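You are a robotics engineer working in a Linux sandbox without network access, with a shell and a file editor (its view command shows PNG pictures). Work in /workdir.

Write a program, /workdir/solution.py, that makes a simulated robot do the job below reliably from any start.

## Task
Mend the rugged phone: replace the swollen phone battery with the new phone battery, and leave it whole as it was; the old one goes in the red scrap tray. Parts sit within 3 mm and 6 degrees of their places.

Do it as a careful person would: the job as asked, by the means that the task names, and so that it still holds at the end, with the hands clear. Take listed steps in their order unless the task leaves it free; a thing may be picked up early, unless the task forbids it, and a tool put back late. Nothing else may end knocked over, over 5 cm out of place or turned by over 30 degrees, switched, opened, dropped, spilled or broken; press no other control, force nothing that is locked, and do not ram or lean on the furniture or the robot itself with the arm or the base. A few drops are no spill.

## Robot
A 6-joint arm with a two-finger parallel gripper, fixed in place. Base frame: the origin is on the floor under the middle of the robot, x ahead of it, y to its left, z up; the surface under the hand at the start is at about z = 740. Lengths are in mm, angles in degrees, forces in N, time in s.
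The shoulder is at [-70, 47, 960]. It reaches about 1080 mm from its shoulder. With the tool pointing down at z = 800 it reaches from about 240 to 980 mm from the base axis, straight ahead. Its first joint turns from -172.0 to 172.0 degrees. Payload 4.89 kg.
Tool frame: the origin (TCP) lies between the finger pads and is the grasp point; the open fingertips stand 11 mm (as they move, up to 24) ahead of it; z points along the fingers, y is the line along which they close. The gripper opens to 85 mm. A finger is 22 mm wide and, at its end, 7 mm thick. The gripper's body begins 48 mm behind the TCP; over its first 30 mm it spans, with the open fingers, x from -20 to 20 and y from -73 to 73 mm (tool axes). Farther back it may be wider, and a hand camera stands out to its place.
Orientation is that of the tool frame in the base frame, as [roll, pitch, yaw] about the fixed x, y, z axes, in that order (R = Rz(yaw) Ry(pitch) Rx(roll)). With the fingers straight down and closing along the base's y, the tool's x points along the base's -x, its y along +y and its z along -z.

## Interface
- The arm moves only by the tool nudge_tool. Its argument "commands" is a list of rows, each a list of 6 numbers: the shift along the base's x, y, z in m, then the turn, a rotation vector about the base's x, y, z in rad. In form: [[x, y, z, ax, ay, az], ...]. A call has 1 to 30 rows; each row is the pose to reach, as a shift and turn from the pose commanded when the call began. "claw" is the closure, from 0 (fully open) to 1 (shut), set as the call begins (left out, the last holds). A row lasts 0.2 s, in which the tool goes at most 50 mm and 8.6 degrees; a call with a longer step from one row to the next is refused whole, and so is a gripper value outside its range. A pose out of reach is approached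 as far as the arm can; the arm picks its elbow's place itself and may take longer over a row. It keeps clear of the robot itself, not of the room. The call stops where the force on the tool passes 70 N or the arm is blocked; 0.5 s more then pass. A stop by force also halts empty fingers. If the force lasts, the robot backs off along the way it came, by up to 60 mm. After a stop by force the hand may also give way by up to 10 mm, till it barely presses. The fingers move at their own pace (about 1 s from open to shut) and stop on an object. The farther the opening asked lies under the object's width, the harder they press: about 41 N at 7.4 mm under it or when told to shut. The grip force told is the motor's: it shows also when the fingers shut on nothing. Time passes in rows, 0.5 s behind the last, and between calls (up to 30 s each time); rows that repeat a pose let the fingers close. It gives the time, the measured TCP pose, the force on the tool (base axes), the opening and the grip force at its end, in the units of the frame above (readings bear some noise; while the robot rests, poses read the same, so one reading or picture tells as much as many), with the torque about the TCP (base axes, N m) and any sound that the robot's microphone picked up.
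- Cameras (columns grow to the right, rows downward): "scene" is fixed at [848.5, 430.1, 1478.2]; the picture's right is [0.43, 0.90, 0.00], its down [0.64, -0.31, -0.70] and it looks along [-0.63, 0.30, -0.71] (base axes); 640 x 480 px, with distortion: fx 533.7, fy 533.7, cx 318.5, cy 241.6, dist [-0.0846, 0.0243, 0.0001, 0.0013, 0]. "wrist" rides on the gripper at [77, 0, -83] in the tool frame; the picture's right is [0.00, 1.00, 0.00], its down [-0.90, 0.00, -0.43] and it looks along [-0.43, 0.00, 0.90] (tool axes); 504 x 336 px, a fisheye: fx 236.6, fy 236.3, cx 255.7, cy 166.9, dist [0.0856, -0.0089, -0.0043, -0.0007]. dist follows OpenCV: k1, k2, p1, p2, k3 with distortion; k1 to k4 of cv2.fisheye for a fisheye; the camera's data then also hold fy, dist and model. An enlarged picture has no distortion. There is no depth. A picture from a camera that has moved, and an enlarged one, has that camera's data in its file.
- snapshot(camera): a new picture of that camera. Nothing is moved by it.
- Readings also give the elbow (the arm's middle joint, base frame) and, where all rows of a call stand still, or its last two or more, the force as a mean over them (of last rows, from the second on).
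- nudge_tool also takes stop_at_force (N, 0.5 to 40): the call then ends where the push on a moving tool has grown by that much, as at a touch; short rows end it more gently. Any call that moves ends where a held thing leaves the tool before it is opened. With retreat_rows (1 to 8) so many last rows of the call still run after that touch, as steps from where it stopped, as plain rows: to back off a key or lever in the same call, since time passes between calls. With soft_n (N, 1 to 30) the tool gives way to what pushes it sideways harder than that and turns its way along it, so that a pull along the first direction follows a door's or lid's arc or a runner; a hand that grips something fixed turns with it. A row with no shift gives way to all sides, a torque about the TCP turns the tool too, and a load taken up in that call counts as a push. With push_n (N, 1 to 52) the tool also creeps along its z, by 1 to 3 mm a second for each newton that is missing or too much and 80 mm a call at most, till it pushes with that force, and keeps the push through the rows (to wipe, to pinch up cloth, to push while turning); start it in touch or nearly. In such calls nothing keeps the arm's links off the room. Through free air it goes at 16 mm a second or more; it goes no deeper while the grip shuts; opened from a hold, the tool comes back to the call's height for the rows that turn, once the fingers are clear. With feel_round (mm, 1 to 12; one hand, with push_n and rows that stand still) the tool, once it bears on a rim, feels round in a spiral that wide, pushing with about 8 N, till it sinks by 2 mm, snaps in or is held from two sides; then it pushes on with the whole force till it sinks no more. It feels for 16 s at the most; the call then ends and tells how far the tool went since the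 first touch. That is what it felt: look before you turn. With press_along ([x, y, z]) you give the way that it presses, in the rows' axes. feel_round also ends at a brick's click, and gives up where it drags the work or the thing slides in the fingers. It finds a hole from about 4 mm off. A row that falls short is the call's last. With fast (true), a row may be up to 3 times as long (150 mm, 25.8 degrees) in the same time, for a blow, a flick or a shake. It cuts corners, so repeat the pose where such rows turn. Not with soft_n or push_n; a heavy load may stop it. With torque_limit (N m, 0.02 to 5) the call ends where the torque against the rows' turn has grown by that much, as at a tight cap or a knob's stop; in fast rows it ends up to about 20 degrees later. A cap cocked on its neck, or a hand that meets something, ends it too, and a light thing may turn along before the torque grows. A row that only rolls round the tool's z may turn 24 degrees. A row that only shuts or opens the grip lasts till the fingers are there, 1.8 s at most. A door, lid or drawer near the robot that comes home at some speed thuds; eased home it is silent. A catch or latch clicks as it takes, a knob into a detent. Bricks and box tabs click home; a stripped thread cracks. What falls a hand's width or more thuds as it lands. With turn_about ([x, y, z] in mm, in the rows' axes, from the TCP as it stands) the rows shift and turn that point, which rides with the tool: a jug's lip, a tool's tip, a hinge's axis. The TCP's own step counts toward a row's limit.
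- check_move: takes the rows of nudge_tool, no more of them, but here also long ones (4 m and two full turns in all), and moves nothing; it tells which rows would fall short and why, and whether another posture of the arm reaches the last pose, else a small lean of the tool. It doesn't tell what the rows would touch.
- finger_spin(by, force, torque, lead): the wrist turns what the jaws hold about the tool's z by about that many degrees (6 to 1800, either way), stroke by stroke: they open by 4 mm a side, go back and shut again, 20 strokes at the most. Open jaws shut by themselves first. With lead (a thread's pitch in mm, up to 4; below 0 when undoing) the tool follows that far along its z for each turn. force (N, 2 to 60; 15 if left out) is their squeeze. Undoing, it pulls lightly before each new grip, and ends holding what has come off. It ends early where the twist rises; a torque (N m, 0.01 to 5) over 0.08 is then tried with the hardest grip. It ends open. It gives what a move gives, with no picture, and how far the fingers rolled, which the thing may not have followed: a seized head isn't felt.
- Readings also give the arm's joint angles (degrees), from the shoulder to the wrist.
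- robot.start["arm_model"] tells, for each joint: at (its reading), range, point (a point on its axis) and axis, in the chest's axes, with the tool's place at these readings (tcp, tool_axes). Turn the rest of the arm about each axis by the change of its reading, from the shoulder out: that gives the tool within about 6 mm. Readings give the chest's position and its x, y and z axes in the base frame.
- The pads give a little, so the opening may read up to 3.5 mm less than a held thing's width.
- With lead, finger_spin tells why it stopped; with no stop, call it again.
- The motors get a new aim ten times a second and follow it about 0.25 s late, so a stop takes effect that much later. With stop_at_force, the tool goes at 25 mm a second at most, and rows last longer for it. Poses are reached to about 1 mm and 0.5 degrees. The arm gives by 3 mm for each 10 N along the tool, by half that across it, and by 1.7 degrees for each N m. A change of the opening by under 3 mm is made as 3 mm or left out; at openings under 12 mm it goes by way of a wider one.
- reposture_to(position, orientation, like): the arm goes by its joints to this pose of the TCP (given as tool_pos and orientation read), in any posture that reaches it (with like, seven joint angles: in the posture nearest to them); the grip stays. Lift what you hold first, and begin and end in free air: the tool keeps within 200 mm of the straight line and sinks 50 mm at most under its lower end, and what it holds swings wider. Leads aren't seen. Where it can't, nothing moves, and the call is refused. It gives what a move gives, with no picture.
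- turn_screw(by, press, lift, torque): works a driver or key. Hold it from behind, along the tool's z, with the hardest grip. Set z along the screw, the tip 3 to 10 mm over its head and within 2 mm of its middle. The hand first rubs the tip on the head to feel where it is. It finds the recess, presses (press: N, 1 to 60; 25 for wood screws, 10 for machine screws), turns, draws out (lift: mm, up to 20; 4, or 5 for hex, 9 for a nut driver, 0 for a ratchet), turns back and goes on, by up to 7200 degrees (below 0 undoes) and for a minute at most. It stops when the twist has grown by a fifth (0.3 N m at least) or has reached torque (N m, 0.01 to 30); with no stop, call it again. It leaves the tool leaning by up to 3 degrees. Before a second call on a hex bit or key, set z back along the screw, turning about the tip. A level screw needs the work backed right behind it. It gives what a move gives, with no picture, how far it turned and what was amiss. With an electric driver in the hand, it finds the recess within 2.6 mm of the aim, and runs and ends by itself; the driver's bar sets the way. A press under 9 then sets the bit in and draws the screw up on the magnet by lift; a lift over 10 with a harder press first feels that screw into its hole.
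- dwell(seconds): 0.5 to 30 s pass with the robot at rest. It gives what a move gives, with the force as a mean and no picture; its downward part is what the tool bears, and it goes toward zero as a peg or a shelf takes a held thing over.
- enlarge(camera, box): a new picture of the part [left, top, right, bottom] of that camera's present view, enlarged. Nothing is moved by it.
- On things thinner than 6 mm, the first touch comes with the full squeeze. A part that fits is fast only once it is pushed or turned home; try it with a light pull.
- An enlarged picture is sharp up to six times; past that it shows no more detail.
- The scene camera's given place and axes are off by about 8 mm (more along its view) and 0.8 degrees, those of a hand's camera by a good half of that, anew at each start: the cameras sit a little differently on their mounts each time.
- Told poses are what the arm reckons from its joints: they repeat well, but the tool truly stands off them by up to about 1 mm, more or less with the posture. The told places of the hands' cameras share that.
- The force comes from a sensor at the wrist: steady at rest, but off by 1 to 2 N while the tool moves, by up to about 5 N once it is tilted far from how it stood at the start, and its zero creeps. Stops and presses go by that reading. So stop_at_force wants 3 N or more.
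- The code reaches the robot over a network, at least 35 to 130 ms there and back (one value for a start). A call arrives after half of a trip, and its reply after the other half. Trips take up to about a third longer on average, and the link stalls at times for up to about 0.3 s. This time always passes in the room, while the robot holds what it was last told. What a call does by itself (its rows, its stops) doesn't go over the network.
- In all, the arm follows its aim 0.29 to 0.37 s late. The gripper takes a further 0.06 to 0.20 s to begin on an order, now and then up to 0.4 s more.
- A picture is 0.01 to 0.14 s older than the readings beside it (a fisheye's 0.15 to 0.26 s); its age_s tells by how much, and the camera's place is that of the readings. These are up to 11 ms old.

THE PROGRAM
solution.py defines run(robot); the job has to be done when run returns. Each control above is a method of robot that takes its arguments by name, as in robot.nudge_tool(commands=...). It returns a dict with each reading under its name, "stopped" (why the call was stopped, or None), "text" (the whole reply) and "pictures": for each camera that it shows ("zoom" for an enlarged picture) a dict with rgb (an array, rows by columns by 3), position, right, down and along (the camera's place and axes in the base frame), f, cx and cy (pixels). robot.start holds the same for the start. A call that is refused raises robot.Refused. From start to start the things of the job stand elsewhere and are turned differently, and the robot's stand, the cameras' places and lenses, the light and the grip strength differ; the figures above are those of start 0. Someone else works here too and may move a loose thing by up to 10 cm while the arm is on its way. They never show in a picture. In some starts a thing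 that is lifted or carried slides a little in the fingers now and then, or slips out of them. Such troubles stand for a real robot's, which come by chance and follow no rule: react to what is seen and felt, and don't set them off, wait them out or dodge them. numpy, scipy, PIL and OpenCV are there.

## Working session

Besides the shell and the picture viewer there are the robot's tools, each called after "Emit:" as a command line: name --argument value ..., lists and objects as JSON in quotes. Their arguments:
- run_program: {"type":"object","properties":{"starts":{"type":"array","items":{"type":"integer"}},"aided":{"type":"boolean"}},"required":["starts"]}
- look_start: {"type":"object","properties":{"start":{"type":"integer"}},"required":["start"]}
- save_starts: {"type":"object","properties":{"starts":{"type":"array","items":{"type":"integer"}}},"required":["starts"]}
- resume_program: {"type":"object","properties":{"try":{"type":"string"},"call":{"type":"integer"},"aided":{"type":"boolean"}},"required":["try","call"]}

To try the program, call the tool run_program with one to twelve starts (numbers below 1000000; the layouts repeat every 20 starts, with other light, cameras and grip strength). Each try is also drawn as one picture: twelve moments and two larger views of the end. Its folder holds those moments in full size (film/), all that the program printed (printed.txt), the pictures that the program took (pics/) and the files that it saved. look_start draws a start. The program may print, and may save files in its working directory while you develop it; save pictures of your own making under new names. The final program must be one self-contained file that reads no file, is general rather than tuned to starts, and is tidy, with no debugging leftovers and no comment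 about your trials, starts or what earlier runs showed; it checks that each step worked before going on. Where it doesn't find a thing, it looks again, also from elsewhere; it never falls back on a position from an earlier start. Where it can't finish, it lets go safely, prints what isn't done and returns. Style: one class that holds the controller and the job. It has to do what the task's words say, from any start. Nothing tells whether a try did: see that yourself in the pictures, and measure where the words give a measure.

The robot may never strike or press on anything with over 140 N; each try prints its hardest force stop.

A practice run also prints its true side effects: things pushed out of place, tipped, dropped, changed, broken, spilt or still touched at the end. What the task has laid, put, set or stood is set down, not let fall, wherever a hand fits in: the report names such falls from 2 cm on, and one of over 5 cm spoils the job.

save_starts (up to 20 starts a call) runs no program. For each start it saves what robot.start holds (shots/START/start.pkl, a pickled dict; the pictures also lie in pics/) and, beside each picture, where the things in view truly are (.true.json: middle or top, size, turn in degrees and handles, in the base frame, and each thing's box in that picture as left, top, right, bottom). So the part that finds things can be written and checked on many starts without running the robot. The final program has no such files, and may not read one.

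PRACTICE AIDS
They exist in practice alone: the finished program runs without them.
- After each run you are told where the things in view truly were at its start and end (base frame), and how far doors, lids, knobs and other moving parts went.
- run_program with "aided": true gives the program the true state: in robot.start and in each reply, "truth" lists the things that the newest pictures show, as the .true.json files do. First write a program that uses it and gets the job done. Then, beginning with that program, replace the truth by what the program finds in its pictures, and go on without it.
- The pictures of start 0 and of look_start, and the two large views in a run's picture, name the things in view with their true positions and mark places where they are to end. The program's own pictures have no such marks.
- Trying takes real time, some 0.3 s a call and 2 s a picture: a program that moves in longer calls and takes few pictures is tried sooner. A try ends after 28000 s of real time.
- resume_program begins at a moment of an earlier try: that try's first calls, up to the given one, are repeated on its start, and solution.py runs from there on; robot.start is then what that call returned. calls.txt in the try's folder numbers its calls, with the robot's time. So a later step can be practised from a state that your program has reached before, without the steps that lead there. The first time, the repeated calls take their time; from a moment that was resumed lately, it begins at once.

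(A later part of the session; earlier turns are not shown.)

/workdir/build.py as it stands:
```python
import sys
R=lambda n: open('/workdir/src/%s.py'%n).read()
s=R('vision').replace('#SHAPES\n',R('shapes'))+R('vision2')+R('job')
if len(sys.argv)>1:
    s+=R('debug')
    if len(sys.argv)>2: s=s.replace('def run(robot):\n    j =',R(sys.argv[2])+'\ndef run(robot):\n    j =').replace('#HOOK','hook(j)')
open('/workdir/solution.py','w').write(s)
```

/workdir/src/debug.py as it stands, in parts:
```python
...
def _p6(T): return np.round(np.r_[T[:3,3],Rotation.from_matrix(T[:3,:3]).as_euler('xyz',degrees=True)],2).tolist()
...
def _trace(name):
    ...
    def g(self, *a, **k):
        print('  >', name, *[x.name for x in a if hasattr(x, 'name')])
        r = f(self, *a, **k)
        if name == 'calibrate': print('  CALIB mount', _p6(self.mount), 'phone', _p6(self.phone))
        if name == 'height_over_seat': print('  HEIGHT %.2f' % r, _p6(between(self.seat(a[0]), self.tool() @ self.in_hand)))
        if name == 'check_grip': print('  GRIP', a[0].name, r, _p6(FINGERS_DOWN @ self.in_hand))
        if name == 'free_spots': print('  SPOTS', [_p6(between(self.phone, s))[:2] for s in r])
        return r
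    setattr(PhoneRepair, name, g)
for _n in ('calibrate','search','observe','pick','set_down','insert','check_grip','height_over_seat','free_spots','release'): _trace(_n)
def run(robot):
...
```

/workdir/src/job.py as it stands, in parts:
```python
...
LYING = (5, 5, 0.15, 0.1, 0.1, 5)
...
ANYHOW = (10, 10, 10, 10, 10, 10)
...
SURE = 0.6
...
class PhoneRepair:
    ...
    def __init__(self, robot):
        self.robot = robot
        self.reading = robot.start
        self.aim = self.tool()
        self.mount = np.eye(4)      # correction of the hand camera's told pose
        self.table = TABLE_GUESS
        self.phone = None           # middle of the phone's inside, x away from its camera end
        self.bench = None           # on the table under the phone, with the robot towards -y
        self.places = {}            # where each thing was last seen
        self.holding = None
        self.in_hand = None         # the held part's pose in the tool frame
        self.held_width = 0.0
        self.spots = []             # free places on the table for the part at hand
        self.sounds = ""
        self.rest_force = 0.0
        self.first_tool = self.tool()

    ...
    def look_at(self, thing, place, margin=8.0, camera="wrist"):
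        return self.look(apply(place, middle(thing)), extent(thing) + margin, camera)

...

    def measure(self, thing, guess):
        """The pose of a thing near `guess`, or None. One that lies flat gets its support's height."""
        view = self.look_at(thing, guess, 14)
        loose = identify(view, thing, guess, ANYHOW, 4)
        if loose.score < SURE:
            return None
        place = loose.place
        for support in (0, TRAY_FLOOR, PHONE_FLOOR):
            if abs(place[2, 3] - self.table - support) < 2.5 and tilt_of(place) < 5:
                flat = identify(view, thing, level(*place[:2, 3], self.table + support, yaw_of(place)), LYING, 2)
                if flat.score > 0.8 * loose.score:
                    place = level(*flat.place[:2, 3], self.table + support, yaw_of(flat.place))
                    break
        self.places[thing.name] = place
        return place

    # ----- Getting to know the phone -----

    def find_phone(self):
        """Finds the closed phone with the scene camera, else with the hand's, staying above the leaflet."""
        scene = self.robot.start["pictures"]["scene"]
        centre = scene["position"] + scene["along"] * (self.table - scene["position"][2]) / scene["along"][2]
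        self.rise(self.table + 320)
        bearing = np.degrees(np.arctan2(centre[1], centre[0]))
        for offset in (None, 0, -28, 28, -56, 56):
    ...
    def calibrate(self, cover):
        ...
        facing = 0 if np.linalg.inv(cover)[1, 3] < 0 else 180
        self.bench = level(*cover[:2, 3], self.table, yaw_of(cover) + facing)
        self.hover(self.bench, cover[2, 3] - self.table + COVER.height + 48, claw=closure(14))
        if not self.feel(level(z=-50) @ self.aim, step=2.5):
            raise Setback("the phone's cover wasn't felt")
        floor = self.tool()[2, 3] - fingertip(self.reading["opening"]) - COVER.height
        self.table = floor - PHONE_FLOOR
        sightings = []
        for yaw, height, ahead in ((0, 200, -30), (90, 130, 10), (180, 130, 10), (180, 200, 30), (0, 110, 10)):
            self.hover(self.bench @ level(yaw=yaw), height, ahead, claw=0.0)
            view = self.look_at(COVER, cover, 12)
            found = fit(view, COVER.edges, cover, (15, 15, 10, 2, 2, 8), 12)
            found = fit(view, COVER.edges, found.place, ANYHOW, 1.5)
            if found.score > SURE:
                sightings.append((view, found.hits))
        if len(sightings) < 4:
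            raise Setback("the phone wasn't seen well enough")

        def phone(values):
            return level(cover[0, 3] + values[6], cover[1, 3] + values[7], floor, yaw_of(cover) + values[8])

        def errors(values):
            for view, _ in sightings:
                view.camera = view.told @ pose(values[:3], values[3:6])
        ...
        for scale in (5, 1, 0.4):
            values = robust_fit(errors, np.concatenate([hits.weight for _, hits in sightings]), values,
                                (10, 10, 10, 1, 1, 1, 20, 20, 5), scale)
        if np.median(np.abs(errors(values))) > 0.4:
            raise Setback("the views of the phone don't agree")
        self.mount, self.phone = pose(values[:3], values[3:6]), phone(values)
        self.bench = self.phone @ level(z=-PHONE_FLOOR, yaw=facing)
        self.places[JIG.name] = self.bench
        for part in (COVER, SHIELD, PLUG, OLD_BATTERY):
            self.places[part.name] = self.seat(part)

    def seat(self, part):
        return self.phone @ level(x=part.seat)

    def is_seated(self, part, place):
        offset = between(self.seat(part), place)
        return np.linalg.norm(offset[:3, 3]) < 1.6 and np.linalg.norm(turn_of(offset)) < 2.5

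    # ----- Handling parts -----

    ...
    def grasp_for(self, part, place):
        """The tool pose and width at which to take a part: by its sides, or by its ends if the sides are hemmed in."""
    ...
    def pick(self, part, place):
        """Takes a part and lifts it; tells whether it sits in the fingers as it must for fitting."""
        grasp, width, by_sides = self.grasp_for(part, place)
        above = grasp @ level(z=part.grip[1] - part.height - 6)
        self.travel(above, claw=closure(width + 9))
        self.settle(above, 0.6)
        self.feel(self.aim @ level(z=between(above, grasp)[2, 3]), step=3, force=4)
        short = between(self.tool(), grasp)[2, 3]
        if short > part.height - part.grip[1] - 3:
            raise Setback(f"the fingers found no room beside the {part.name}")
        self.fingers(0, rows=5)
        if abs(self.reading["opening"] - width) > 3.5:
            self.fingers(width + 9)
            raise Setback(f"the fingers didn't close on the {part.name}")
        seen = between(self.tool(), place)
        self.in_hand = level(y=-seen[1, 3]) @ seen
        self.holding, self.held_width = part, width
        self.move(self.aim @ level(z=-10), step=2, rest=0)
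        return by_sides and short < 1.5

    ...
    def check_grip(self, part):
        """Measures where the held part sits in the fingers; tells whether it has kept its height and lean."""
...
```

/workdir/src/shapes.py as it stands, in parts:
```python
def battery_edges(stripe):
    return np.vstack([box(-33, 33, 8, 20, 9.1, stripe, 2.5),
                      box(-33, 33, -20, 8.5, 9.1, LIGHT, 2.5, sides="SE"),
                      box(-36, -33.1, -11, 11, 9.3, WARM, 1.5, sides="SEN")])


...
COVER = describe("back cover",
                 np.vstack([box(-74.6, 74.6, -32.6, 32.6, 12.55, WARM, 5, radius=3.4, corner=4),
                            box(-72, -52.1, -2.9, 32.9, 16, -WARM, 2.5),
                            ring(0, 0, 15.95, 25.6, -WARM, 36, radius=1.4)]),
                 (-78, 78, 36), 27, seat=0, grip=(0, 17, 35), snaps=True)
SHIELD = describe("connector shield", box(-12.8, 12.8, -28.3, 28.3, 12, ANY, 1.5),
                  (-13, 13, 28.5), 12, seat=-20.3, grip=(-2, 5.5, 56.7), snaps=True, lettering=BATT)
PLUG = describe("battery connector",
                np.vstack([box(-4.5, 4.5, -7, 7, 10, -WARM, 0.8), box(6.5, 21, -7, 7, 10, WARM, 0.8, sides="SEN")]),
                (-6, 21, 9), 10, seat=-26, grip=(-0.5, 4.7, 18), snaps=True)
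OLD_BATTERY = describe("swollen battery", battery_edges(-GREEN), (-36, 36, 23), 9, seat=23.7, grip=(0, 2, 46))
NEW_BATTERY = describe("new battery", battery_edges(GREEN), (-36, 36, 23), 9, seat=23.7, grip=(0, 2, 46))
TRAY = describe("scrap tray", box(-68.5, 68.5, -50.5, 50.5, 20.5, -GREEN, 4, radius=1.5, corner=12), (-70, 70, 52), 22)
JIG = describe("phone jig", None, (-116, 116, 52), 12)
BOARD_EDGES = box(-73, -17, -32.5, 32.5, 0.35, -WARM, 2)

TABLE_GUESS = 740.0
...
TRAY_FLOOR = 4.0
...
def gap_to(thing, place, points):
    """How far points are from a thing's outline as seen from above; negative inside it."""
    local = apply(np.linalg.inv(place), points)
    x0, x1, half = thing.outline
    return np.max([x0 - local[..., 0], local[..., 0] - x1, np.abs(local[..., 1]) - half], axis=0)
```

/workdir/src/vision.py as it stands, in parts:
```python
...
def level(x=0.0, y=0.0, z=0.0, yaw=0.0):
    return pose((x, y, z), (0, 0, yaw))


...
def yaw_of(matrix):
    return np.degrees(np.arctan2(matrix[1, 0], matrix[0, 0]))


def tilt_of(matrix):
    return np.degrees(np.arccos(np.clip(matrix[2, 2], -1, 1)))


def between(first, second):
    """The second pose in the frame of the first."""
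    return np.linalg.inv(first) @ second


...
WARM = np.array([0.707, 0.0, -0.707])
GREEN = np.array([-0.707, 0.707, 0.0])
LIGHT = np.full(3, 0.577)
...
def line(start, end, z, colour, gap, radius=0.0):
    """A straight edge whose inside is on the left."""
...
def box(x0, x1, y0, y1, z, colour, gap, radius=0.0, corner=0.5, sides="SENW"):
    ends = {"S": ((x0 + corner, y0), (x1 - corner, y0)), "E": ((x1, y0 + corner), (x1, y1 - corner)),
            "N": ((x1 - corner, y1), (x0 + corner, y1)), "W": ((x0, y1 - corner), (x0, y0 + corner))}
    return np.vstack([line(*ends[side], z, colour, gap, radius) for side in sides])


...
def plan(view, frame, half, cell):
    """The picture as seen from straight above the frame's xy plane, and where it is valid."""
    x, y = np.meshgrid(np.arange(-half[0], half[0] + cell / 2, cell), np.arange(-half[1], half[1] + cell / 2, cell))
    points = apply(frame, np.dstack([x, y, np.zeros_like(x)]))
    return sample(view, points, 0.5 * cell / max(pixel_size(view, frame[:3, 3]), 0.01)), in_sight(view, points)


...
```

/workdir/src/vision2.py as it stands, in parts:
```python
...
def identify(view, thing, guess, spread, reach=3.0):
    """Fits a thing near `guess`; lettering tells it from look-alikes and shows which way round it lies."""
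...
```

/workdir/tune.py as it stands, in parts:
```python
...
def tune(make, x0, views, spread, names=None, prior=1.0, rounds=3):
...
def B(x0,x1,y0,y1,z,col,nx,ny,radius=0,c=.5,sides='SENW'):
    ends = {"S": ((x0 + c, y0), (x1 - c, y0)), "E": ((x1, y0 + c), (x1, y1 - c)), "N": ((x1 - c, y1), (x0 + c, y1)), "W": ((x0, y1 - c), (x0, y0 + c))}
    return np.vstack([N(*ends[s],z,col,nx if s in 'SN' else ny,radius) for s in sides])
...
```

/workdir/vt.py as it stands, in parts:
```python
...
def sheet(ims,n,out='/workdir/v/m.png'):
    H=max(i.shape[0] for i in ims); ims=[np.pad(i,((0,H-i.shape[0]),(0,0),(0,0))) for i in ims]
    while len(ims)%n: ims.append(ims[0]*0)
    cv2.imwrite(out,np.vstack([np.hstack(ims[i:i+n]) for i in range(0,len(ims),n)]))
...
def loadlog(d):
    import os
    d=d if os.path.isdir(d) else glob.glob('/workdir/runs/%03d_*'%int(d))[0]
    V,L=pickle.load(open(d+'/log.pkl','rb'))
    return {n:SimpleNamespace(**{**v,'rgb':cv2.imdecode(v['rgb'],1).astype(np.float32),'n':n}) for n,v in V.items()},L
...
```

View /workdir/v/m.png

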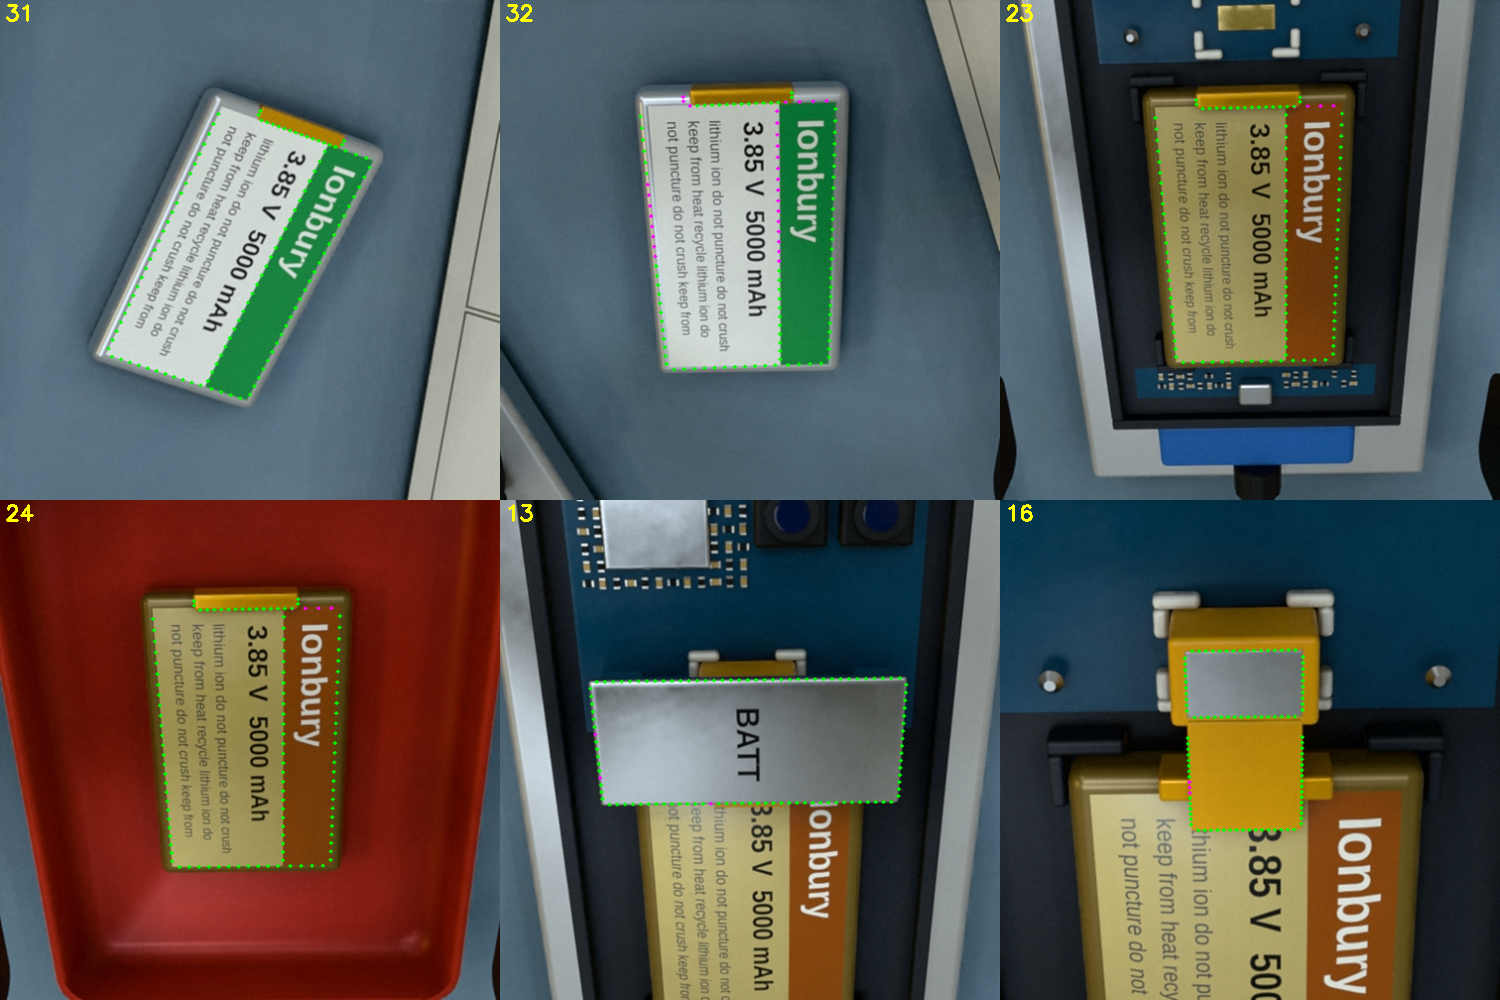

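```bash
cd /workdir; cat > t3.py <<'E'
from tune import *
V,L=loadlog(10)
P=L[-1]['phone']; tb=L[-1]['table']
def bat(col):
    def f(q):
        x0,x1,y0,ys,y1,tx,ty,tz=q
        return np.vstack([B(x0,x1,ys,y1,9.1,col,26,5),B(x0,x1,y0,ys,9.1,LIGHT,26,10,sides='SE'),B(-36,tx,-ty,ty,tz,WARM,2,14,sides='SEN')])
    return f
x0=[-33,33,-20,8,20,-33.1,11,9.3]
print('old'); tune(bat(-GREEN),x0,[(V[23],P@level(23.3,.4,0)),(V[24],P@level(223.9,17.3,-18.3,-.4))],[3,3,.05,.05,.05,3])
print('new'); tune(bat(GREEN),x0,[(V[31],P@level(38,124.2,-22.3,-19.9)),(V[32],P@level(38,124.2,-22.3,-19.9)),(V[36],P@level(45.5,144.8,-22.3,-20)),(V[37],P@level(45.5,144.8,-22.3,-20))],[3,3,.05,.05,.05,3])
ims=[]
for n,T in ((23,P@level(23.3,.4,9.1)),(24,P@level(223.9,17.3,-9.2,-.4)),(32,P@level(38,124.2,-13.2,-19.9)),(37,P@level(45.5,144.8,-13.2,-20))):
    im=plan(V[n],T,(40,27),.1)[0][::-1,:,::-1].astype(np.uint8).copy()
    for x in (-36,-33,33,36): cv2.line(im,(400+x*10,0),(400+x*10,540),(0,0,255),1)
    for y in (-23,-20,8,20,23): cv2.line(im,(0,270-y*10),(800,270-y*10),(0,0,255),1)
    ims.append(im)
sheet(ims,2)
E
python3 t3.py
```

```text
old
[-33.49  33.33 -19.77   7.92  19.75 -33.07  10.86   9.27] scores 0.7
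[-33.51  33.41 -19.76   7.92  19.76 -33.09  10.85   9.3 ] scores 0.87
[-33.51  33.43 -19.76   7.93  19.76 -33.09  10.85   9.3 ] scores 0.87
new
[-32.99  32.9  -19.95   8.05  19.96 -33.13  10.87   9.03] scores 0.97
[-32.99  32.9  -19.95   8.05  19.95 -33.14  10.86   9.04] scores 0.97
[-32.99  32.9  -19.95   8.05  19.95 -33.13  10.86   9.03] scores 0.97
```

View /workdir/v/m.png

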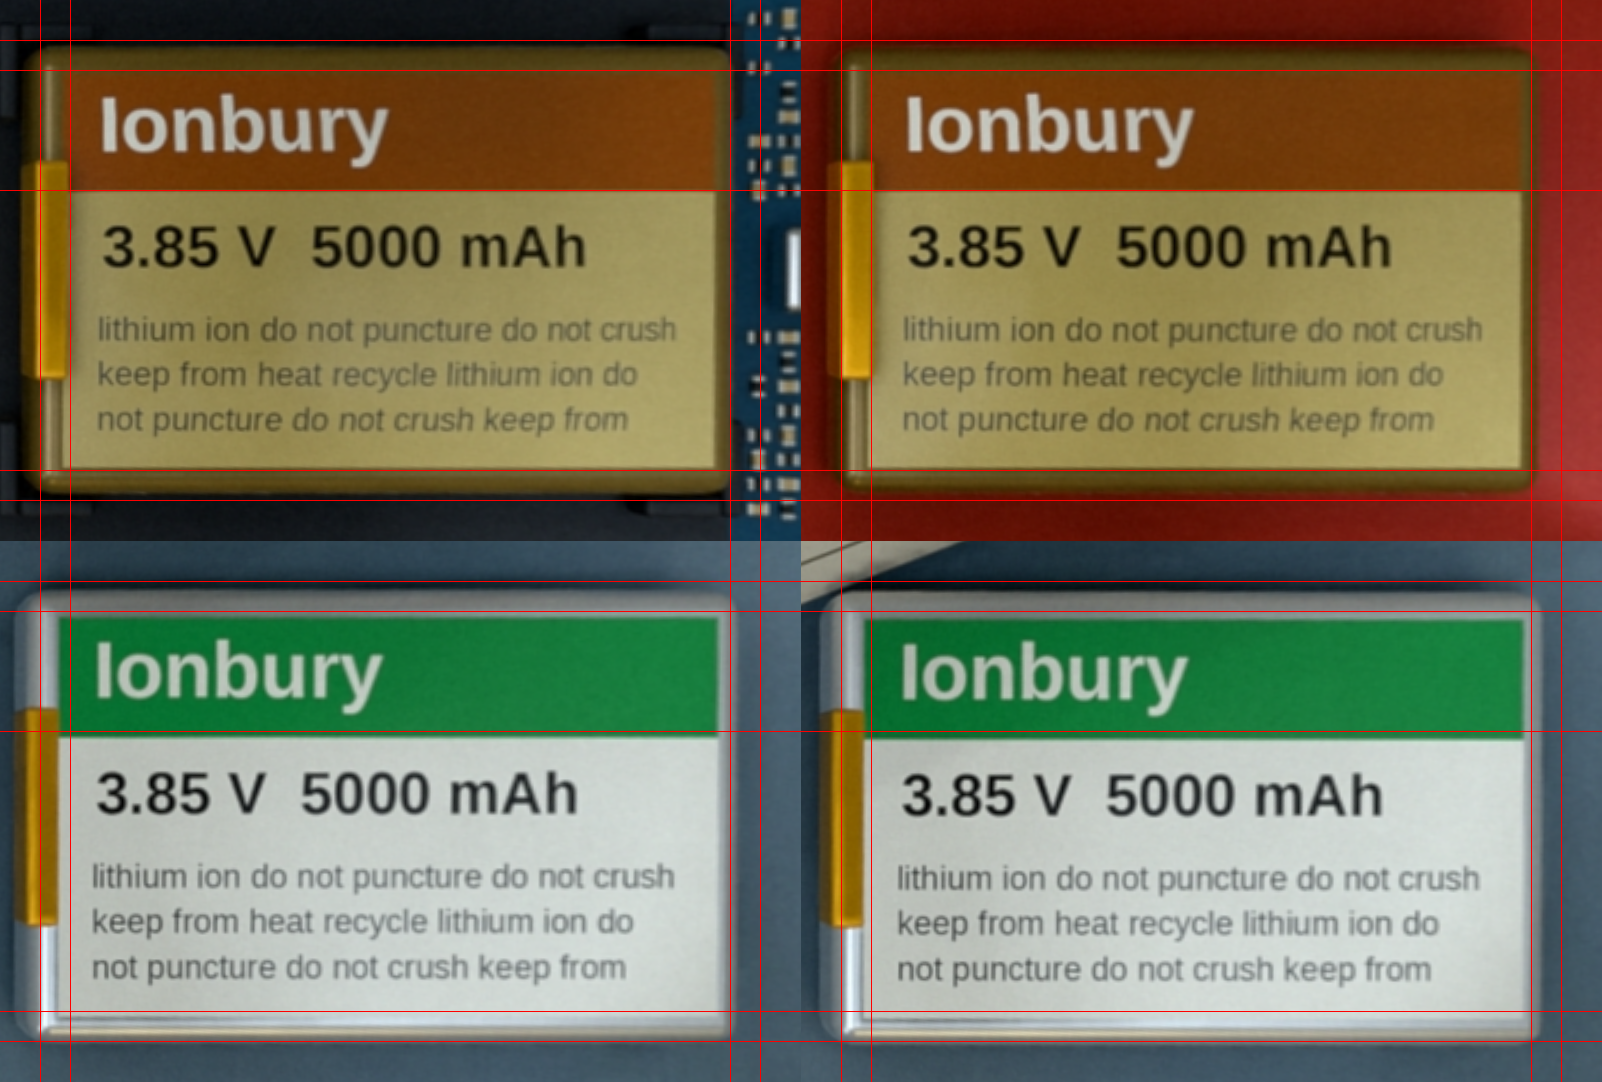

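```bash
cd /workdir; python3 - <<'E'
s=open('src/shapes.py').read()
s=s.replace('''def battery_edges(stripe):
    return np.vstack([box(-33, 33, 8, 20, 9.1, stripe, 2.5),
                      box(-33, 33, -20, 8.5, 9.1, LIGHT, 2.5, sides="SE"),
                      box(-36, -33.1, -11, 11, 9.3, WARM, 1.5, sides="SEN")])''','''def battery_edges(stripe, label_height):
    return np.vstack([box(-33, 33, 8, 20, label_height, stripe, 2.5),
                      box(-33, 33, -20, 8.5, label_height, LIGHT, 2.5, sides="SE"),
                      box(-36, -33.1, -10.9, 10.9, 9.1, WARM, 1.5, sides="SEN")])''')
s=s.replace("battery_edges(-GREEN)","battery_edges(-GREEN, 7.1)").replace("battery_edges(GREEN)","battery_edges(GREEN, 9.1)")
s=s.replace("seat=-20.3","seat=-20.6").replace("seat=-26,","seat=-26.6,").replace("seat=23.7","seat=23.5")
s=s.replace("BOARD_EDGES = box(-73, -17, -32.5, 32.5, 0.35, -WARM, 2)\n","")
open('src/shapes.py','w').write(s)

s=open('src/job.py').read()
a=s.index("    def measure(self"); b=s.index("    # ----- Getting to know")
s=s[:a]+'''    def support(self, thing, point):
        """The height on which a thing rests if it lies flat at a point."""
        if gap_to(COVER, self.phone, point) < 0:
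            return self.phone[2, 3]
        in_tray = thing is not TRAY and TRAY.name in self.places and gap_to(TRAY, self.places[TRAY.name], point) < 0
        return self.table + TRAY_FLOOR * in_tray

    def measure(self, thing, guess):
        """The pose of a thing near `guess`, or None. It is taken to lie flat unless the picture says otherwise."""
        view = self.look_at(thing, guess, 14)
        flat = identify(view, thing, level(*guess[:2, 3], self.support(thing, guess[:3, 3]), yaw_of(guess)), LYING, 5)
        loose = max((identify(view, thing, start, ANYHOW, reach) for start, reach in ((flat.place, 1.5), (guess, 4))),
                    key=lambda found: found.score)
        offset = between(flat.place, loose.place)
        if flat.score > SURE and (flat.score > loose.score - 0.05 or (abs(offset[2, 3]) < 1.5 and tilt_of(offset) < 3)):
            self.places[thing.name] = level(*flat.place[:3, 3], yaw_of(flat.place))
        elif loose.score > SURE:
            self.places[thing.name] = loose.place
        else:
            return None
        return self.places[thing.name]

'''+s[b:]
s=s.replace("((0, 200, -30), (90, 130, 10), (180, 130, 10), (180, 200, 30), (0, 110, 10))","((0, 200, -100), (0, 200, 50), (90, 130, 10), (180, 130, 10), (180, 200, 30), (0, 110, 10))")
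s=s.replace("if len(sightings) < 4:","if len(sightings) < 5:")
s=s.replace('''        for part in (COVER, SHIELD, PLUG, OLD_BATTERY):
            self.places[part.name] = self.seat(part)

    def seat(self, part):
        return self.phone @ level(x=part.seat)
''','''        for part in (COVER, SHIELD, PLUG, OLD_BATTERY):
            self.places[part.name] = self.seat(part)

    def seat(self, part):
        return self.seats.get(part.seat, self.phone @ level(x=part.seat))

    def note_seat(self, part, place):
        """Keeps where a part was first seen in the phone, for that is where it has to go back."""
        if self.is_seated(part, place):
            self.seats.setdefault(part.seat, level(*place[:2, 3], self.phone[2, 3], yaw_of(self.phone)))
''')
s=s.replace('''        self.holding = None
        self.in_hand''','''        self.seats = {}             # where the phone's parts sat, by their x in the phone
        self.holding = None
        self.in_hand''',1)
s=s.replace('''        grasp, width, by_sides = self.grasp_for(part, place)
''','''        self.note_seat(part, place)
        grasp, width, by_sides = self.grasp_for(part, place)
''')
s=s.replace('''        self.holding, self.held_width = part, width
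''','''        self.holding, self.held_width = part, width
        self.check_grip(part)
''')
open('src/job.py','w').write(s)
s=open('src/debug.py').read()
s=s.replace("for _n in ('calibrate'","for _n in ('measure','calibrate'").replace("        if name == 'free_spots'","        if name == 'measure': print('  MEASURE', a[0].name, None if r is None else _p6(between(self.phone, r)))\n        if name == 'free_spots'")
open('src/debug.py','w').write(s)
E
python3 build.py d; python3 -c "import solution"
```

```text
(no output)
```

Emit:
run_program --starts '[12,2,6,7]'

```text
start 12: the program ran to its end; ended at 439 s after 313 calls; force stops 0; side effects: none; picture: runs/011_start12/film.png
truly, at the start (base frame, mm): new phone battery middle [349.0, 718.0, 744.0], turned -20.0 degrees; phone back cover middle [310.0, 595.0, 776.0], turned 0.0 degrees; red scrap tray top [535.0, 610.0, 744.0], turned 0.0 degrees
truly, at the end (base frame, mm): phone back cover middle [310.0, 595.0, 776.0], turned 0.0 degrees; swollen phone battery middle [535.0, 610.0, 748.0], turned 0.0 degrees; red scrap tray top [535.0, 610.0, 744.0], turned 0.0 degrees; scrap tray middle [535.0, 610.0, 751.0], turned 0.0 degrees; leaflet middle [309.0, 868.0, 873.0], turned 1.0 degrees; speed controller middle [735.0, 570.0, 744.0], turned 0.0 degrees; flight controller middle [735.0, 660.0, 744.0], turned 0.0 degrees
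[-0.4, 0.4, 0.1] F [-0.2, -0.6, -0.6] op 34.8 37.2 j6 55.3  
  > check_grip back cover
      fit back cover pic 62 0.2 score 0.94 [-0.75, -0.04, 10.04, 0.01, 0.03, 0.26]
      fit back cover pic 62 10 score 0.94 [-0.78, -0.19, 9.85, 0.03, -0.03, 0.09]
  GRIP back cover True [0.45, -0.44, -40.06, -0.09, -0.07, 0.41]
    #299 t419 [-1.02, 0.43, 45.6, 0.1, 0.1, -0.15] err [-0.5, 0.3, -0.5] F [-0.5, -0.4, 0.3] op 34.8 38.4 j6 55.3  
    #300 t420 [0.08, 0.23, 45.5, 0.1, 0.1, -0.15] err [0.2, 0.3, -0.6] F [-0.2, -0.2, 0.3] op 34.8 37.7 j6 55.2  
    #301 t422 [-0.02, 0.23, 45.5, 0.1, 0.1, -0.15] err [0.5, 0.4, -0.6] F [-0.2, 0.1, 0.4] op 34.8 37.7 j6 55.2  
    #302 t423 [-0.82, 0.23, 45.4, 0.1, 0.1, -0.15] err [0.0, 0.5, -0.7] F [-0.4, 0.3, 0.2] op 34.8 38.1 j6 55.3  
    #303 t426 [-0.92, 0.43, 41.4, 0.1, 0.1, -0.15] err [0.0, 0.0, 0.0] F [0.3, 0.0, 1.2] op 34.8 37.5 j6 55.3 stopped in row 9: the force on the tool changed by as much as was asked; the commanded pos 
    #304 t427 [-0.92, 0.53, 41.3, 0.1, 0.1, -0.15] err [0.0, 0.1, 2.6] F [-0.1, -0.8, 4.6] op 34.8 37.7 j6 55.3  
    #305 t428 [-0.72, 0.33, 41.3, 0.1, 0.1, -0.05] err [0.2, -0.1, 4.0] F [-0.3, 0.5, 9.0] op 34.8 38.2 j6 55.3  
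  > height_over_seat back cover
  HEIGHT 1.24 [-0.25, 0.22, 1.24, 0.01, 0.03, 0.36]
    #306 t430 [-0.42, 0.73, 41.2, 0.1, 0.0, -0.05] err [0.5, 0.3, 7.9] F [-0.2, -0.9, 17.3] op 34.8 38.0 j6 55.3  
    #307 t432 [-0.52, 0.33, 40.3, 0.1, 0.0, -0.15] err [0.4, -0.1, 11.0] F [-1.3, -3.5, 24.8] op 34.8 37.7 j6 55.3  heard: snap
    #308 t433 [-0.52, 0.33, 40.3, 0.1, 0.0, -0.15] err [0.4, -0.1, 0.7] F [-0.1, -0.6, 2.8] op 34.8 38.4 j6 55.3  
  > release
    #309 t435 [-0.72, 0.23, 39.7, 0.1, 0.3, -0.45] err [0.2, -0.2, 0.1] F [0.0, -1.0, 0.0] op 43.5 0.1 j6 55.5  
    #310 t437 [-0.62, -0.07, 71.5, 0.1, 0.3, -0.45] err [0.3, -0.5, -0.1] F [-0.8, -0.2, 0.0] op 43.5 0.1 j6 55.5  
  > observe back cover
    #311 t438 [-0.82, -0.27, 108.7, 0.1, 0.3, -0.45] err [0.1, -0.7, -0.1] F [-0.2, -0.6, 0.1] op 43.5 0.2 j6 55.5  
    #312 t439 [9.68, -0.66, 108.8, 0.1, 0.3, 0.05] err [-0.2, -0.7, 0.0] F [-1.1, -0.6, 0.1] op 84.9 0.0 j6 54.2  
  > measure back cover
      fit back cover pic 63 0.15 score 1.00 [-0.23, -0.06, 0.01, -0.0, 0.0, -0.04]
      fit back cover pic 63 10 score 1.00 [-0.29, -0.09, 0.26, -0.11, 0.13, -0.02]
      fit back cover pic 63 10 score 1.00 [-0.29, -0.09, 0.25, -0.12, 0.13, -0.02]
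  MEASURE back cover [-0.23, -0.06, 0.01, 0.0, 0.0, -0.04]
Done: fit the back cover.

start 2: the program ran to its end; ended at 399 s after 279 calls; force stops 0; side effects: none; picture: runs/011_start2/film.png
truly, at the start (base frame, mm): new phone battery middle [266.0, 631.0, 744.0], turned 173.0 degrees; phone back cover middle [260.0, 545.0, 776.0], turned 0.0 degrees; red scrap tray top [485.0, 560.0, 744.0], turned 0.0 degrees
truly, at the end (base frame, mm): phone back cover middle [260.0, 545.0, 776.0], turned 0.0 degrees; swollen phone battery middle [485.0, 560.0, 748.0], turned 0.0 degrees; red scrap tray top [485.0, 560.0, 744.0], turned 0.0 degrees; scrap tray middle [485.0, 560.0, 751.0], turned 0.0 degrees; leaflet middle [301.0, 802.0, 873.0], turned -2.0 degrees; speed controller middle [685.0, 520.0, 744.0], turned 0.0 degrees; flight controller middle [685.0, 610.0, 744.0], turned 0.0 degrees
.2, -1.0] op 34.6 30.3 j6 46.7  
  > insert back cover
    #264 t378 [18.04, -124.31, 58.8, -0.1, -0.2, -0.48] err [-0.2, -0.1, -0.3] F [0.4, 0.9, -1.1] op 34.6 30.4 j6 46.7  
    #265 t380 [-0.43, 0.45, 58.8, -0.1, -0.1, -0.48] err [-0.2, 0.2, -0.3] F [-0.2, 0.6, -0.2] op 34.6 30.6 j6 57.1  
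    #266 t381 [-0.73, 0.75, 50.4, -0.1, -0.1, -0.48] err [-0.5, 0.5, 0.3] F [0.3, 1.5, -0.2] op 34.6 30.7 j6 57.1  
  > check_grip back cover
      fit back cover pic 56 0.2 score 0.95 [-0.68, 0.17, 10.22, -0.08, 0.15, -0.16]
      fit back cover pic 56 10 score 0.95 [-0.61, 0.01, 9.8, -0.06, 0.04, -0.32]
  GRIP back cover True [-0.02, -0.5, -40.18, 0.02, 0.25, 0.32]
    #268 t383 [-0.63, 0.55, 46.2, -0.1, -0.1, -0.48] err [-0.2, 0.1, 0.0] F [0.5, 0.5, -0.3] op 34.6 31.3 j6 57.1  
    #269 t385 [-0.33, 0.75, 41.6, -0.1, -0.1, -0.38] err [0.0, 0.0, 0.0] F [0.1, 0.1, 1.4] op 34.6 30.7 j6 56.9 stopped in row 8: the force on the tool changed by as much as was asked; the commanded pos 
    #270 t387 [-0.23, 0.65, 41.4, 0.0, -0.2, -0.28] err [0.1, -0.1, 2.2] F [0.3, -0.6, 5.4] op 34.6 31.1 j6 56.9  
    #271 t388 [-0.13, 0.75, 41.3, 0.0, -0.2, -0.28] err [0.2, 0.0, 3.0] F [-0.2, -1.0, 8.5] op 34.6 30.7 j6 56.9  
  > height_over_seat back cover
  HEIGHT 1.12 [0.24, 0.31, 1.12, 0.02, 0.05, 0.04]
    #272 t390 [0.07, 0.95, 41.2, 0.0, -0.2, -0.18] err [0.4, 0.2, 6.9] F [-1.3, -2.7, 17.9] op 34.6 30.8 j6 56.7  
    #273 t391 [-0.23, 0.25, 40.3, 0.0, -0.2, -0.18] err [0.1, -0.5, 10.0] F [-0.9, -3.7, 24.8] op 34.6 30.3 j6 56.7  heard: snap
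    #274 t393 [-0.23, 0.25, 40.3, 0.0, -0.2, -0.18] err [0.1, -0.5, 0.7] F [0.3, 0.0, 3.7] op 34.6 30.9 j6 56.7  
  > release
    #275 t394 [-0.23, 0.45, 39.1, 0.0, -0.2, -0.18] err [0.1, -0.3, -0.5] F [0.5, 1.2, 0.4] op 43.6 0.0 j6 56.7  
    #276 t396 [-0.33, 0.85, 71.4, 0.0, -0.2, -0.18] err [0.0, 0.1, -0.2] F [0.2, 0.9, -0.2] op 43.6 0.1 j6 56.8  
  > observe back cover
    #277 t398 [-0.53, 0.75, 108.3, 0.0, -0.2, -0.18] err [-0.2, 0.0, -0.4] F [-0.1, 0.5, 0.7] op 43.6 0.1 j6 56.8  
    #278 t399 [9.17, -0.83, 108.6, -0.0, -0.2, 0.32] err [-0.7, -0.6, -0.1] F [-0.5, 1.0, -0.1] op 85.1 0.1 j6 55.4  
  > measure back cover
      fit back cover pic 57 0.15 score 1.00 [-0.17, -0.03, 0.0, 0.0, 0.0, -0.1]
      fit back cover pic 57 10 score 1.00 [-0.19, -0.03, 0.06, 0.05, 0.09, -0.09]
      fit back cover pic 57 10 score 1.00 [-0.19, -0.03, 0.06, 0.04, 0.1, -0.1]
  MEASURE back cover [-0.17, -0.03, 0.0, 0.0, 0.0, -0.1]
Done: fit the back cover.

start 6: the program ran to its end; ended at 365 s after 266 calls; force stops 0; side effects: none; picture: runs/011_start6/film.png
truly, at the start (base frame, mm): new phone battery middle [416.0, 485.0, 744.0], turned -16.0 degrees; phone back cover middle [605.0, 308.0, 776.0], turned -45.0 degrees; red scrap tray top [774.0, 159.0, 744.0], turned -45.0 degrees
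truly, at the end (base frame, mm): phone back cover middle [605.0, 308.0, 776.0], turned -45.0 degrees; swollen phone battery middle [774.0, 160.0, 748.0], turned -45.0 degrees; red scrap tray top [774.0, 159.0, 744.0], turned -45.0 degrees; scrap tray middle [774.0, 159.0, 751.0], turned -45.0 degrees; leaflet middle [839.0, 517.0, 873.0], turned -42.0 degrees; speed controller middle [887.0, -11.0, 744.0], turned -45.0 degrees; flight controller middle [951.0, 53.0, 744.0], turned -45.0 degrees
4 j6 55.1  
  > insert back cover
    #251 t344 [-0.85, -136.49, 59.7, -0.1, -0.1, -0.24] err [-0.0, -0.4, 0.3] F [0.3, 0.1, -1.0] op 34.9 41.1 j6 55.1  
    #252 t345 [0.25, 0.4, 59.6, -0.2, -0.1, -0.24] err [0.4, -0.0, 0.2] F [-0.1, -0.3, -0.7] op 34.9 41.1 j6 62.5  
    #253 t347 [-0.46, 0.12, 50.7, -0.1, -0.1, -0.24] err [-0.3, 0.3, 0.3] F [0.3, -0.1, -0.1] op 34.9 41.3 j6 62.6  
  > check_grip back cover
      fit back cover pic 53 0.2 score 0.94 [-0.3, -0.13, 10.25, 0.0, 0.03, 0.13]
      fit back cover pic 53 10 score 0.94 [-0.32, -0.2, 10.2, 0.01, 0.08, 0.06]
  GRIP back cover True [0.09, -0.18, -40.45, 0.1, 0.13, 0.37]
    #255 t348 [-0.11, 0.05, 46.2, -0.1, -0.1, -0.24] err [-0.1, -0.2, -0.2] F [0.2, 0.3, -0.3] op 34.9 41.1 j6 62.6  
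    #256 t350 [-0.32, 0.54, 41.7, -0.0, -0.1, -0.24] err [0.0, 0.0, 0.0] F [0.0, 0.2, 0.8] op 34.9 40.8 j6 62.5 stopped in row 8: the force on the tool changed by as much as was asked; the commanded pos 
    #257 t352 [-0.18, 0.68, 41.6, -0.0, -0.1, -0.24] err [0.2, 0.0, 2.6] F [-1.0, -0.3, 7.2] op 34.9 40.8 j6 62.5  
  > height_over_seat back cover
  HEIGHT 1.15 [0.01, 0.47, 1.15, 0.1, 0.03, 0.13]
    #258 t353 [-0.11, 0.75, 41.5, -0.0, -0.1, -0.24] err [0.3, 0.0, 6.5] F [-2.9, -1.3, 13.9] op 34.9 40.9 j6 62.6  
    #259 t355 [-0.04, 0.82, 41.4, -0.1, -0.2, -0.24] err [0.4, 0.0, 10.4] F [-5.7, -1.9, 22.8] op 34.9 40.9 j6 62.6  
    #260 t357 [-0.18, 0.12, 40.7, -0.1, -0.2, -0.24] err [-0.2, -0.4, 13.7] F [-7.7, -2.5, 29.9] op 34.9 40.9 j6 62.6  heard: snap
    #261 t358 [-0.18, 0.12, 40.7, -0.1, -0.2, -0.24] err [-0.2, -0.4, 0.7] F [-0.6, -0.1, 2.8] op 34.9 40.7 j6 62.6  
  > release
    #262 t360 [-0.11, 0.33, 39.7, -0.1, -0.2, -0.24] err [0.0, -0.3, -0.3] F [0.4, 0.4, 0.2] op 43.6 0.0 j6 62.6  
    #263 t362 [-0.25, 0.19, 71.8, -0.1, -0.2, -0.24] err [-0.2, -0.3, -0.2] F [-0.1, 0.2, -0.2] op 43.6 0.1 j6 62.6  
  > observe back cover
    #264 t363 [-0.25, 0.05, 108.8, -0.0, -0.2, -0.24] err [-0.3, -0.4, 0.0] F [0.2, 0.0, -0.5] op 43.6 0.0 j6 62.6  
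    #265 t364 [10.29, -0.46, 108.8, -0.1, -0.2, -0.24] err [-0.1, -0.4, 0.0] F [-0.6, 0.2, 0.1] op 85.3 0.1 j6 61.7  
  > measure back cover
      fit back cover pic 54 0.15 score 1.00 [-0.02, -0.04, 0.01, -0.0, 0.0, -0.02]
      fit back cover pic 54 10 score 1.00 [-0.08, -0.06, 0.29, -0.06, 0.14, -0.01]
      fit back cover pic 54 10 score 1.00 [-0.08, -0.06, 0.29, -0.07, 0.14, -0.01]
  MEASURE back cover [-0.02, -0.04, 0.01, 0.0, 0.0, -0.02]
Done: fit the back cover.

start 7: the program ran to its end; ended at 372 s after 259 calls; force stops 0; side effects: none; picture: runs/011_start7/film.png
truly, at the start (base frame, mm): new phone battery middle [591.0, 89.0, 744.0], turned -72.0 degrees; phone back cover middle [545.0, -210.0, 776.0], turned -90.0 degrees; red scrap tray top [560.0, -435.0, 744.0], turned -90.0 degrees
truly, at the end (base frame, mm): phone back cover middle [545.0, -210.0, 776.0], turned -90.0 degrees; swollen phone battery middle [560.0, -434.0, 748.0], turned -90.0 degrees; red scrap tray top [560.0, -435.0, 744.0], turned -90.0 degrees; leaflet middle [786.0, -220.0, 873.0], turned -88.0 degrees; scrap tray middle [560.0, -435.0, 751.0], turned -90.0 degrees; speed controller middle [520.0, -635.0, 744.0], turned -90.0 degrees; flight controller middle [610.0, -635.0, 744.0], turned -90.0 degrees
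[-0.58, 0.33, -40.63, 0.29, 0.01, -0.63]
    #244 t350 [0.9, -129.48, 28.4, -0.2, 0.0, 0.37] err [-0.1, 0.0, 0.3] F [-0.6, 0.3, -1.0] op 34.7 39.7 j6 40.4  
  > insert back cover
    #245 t352 [0.8, -129.48, 59.3, -0.3, 0.0, 0.37] err [-0.1, 0.1, -0.3] F [0.2, 0.4, -0.8] op 34.7 40.4 j6 40.4  
    #246 t354 [0.45, 0.32, 59.7, -0.3, -0.0, 0.67] err [0.4, 0.2, 0.1] F [-0.2, 0.6, -0.5] op 34.7 39.7 j6 51.5  
    #247 t355 [0.95, -0.38, 50.7, -0.3, -0.1, 0.67] err [-0.3, -0.3, 0.1] F [-0.1, 0.2, 0.7] op 34.7 39.6 j6 51.4  
  > check_grip back cover
      fit back cover pic 53 0.2 score 0.89 [0.31, -0.02, 10.03, -0.01, -0.07, 0.34]
      fit back cover pic 53 10 score 0.95 [0.47, 0.27, 9.42, -0.02, -0.11, 0.53]
  GRIP back cover True [-0.7, 0.58, -40.66, 0.29, 0.03, -0.33]
    #249 t356 [0.85, -0.28, 46.3, -0.3, -0.1, 0.17] err [0.0, -0.1, -0.4] F [-0.6, -0.3, 0.4] op 34.7 39.7 j6 51.9  
    #250 t359 [0.65, -0.78, 42.2, -0.3, -0.0, 0.17] err [0.0, 0.0, 0.0] F [-1.1, 0.3, -0.2] op 34.7 39.1 j6 51.9 stopped in row 8: the force on the tool changed by as much as was asked; the commanded pos 
    #251 t360 [0.65, -0.78, 42.1, -0.3, -0.1, 0.07] err [0.0, 0.0, 3.2] F [-1.9, 1.5, 6.8] op 34.7 39.5 j6 52.0  
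  > height_over_seat back cover
  HEIGHT 1.43 [-0.04, -0.47, 1.43, -0.01, -0.07, -0.26]
    #252 t362 [0.65, -0.68, 41.9, -0.3, -0.1, 0.07] err [0.1, 0.0, 7.0] F [-4.0, 2.9, 17.4] op 34.7 39.4 j6 52.1  
    #253 t364 [0.25, -0.98, 40.9, -0.3, -0.1, 0.07] err [-0.2, 0.4, 10.0] F [-7.4, 6.0, 26.0] op 34.7 39.8 j6 52.1  heard: snap
    #254 t365 [0.25, -0.98, 40.9, -0.3, -0.1, 0.07] err [-0.2, 0.4, 0.7] F [-3.1, 2.7, 3.2] op 34.7 39.6 j6 52.1  
  > release
    #255 t368 [0.25, -0.98, 40.9, -0.3, -0.1, 0.07] err [-0.2, 0.4, 0.7] F [-0.8, -0.6, -0.4] op 43.7 0.0 j6 52.1  
    #256 t369 [1.15, -0.08, 72.3, -0.3, -0.1, 0.57] err [0.7, -0.5, 0.1] F [-0.6, 0.0, 0.1] op 43.7 0.0 j6 51.5  
  > observe back cover
    #257 t371 [1.05, -0.48, 108.5, -0.3, -0.1, 0.57] err [0.3, -0.4, -0.3] F [0.0, 0.2, -1.2] op 43.7 0.1 j6 51.5  
    #258 t372 [10.15, -0.17, 108.7, -0.3, -0.1, -0.03] err [0.5, -0.5, -0.1] F [-0.1, 1.0, 0.2] op 85.2 0.0 j6 51.3  
  > measure back cover
      fit back cover pic 54 0.15 score 1.00 [-0.05, 0.1, 0.0, 0.0, 0.0, 0.09]
      fit back cover pic 54 10 score 1.00 [-0.06, 0.11, 0.03, 0.02, 0.04, 0.1]
      fit back cover pic 54 10 score 1.00 [-0.06, 0.11, 0.04, 0.0, 0.04, 0.09]
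  MEASURE back cover [-0.05, 0.1, 0.0, 0.0, 0.0, 0.09]
Done: fit the back cover.
```

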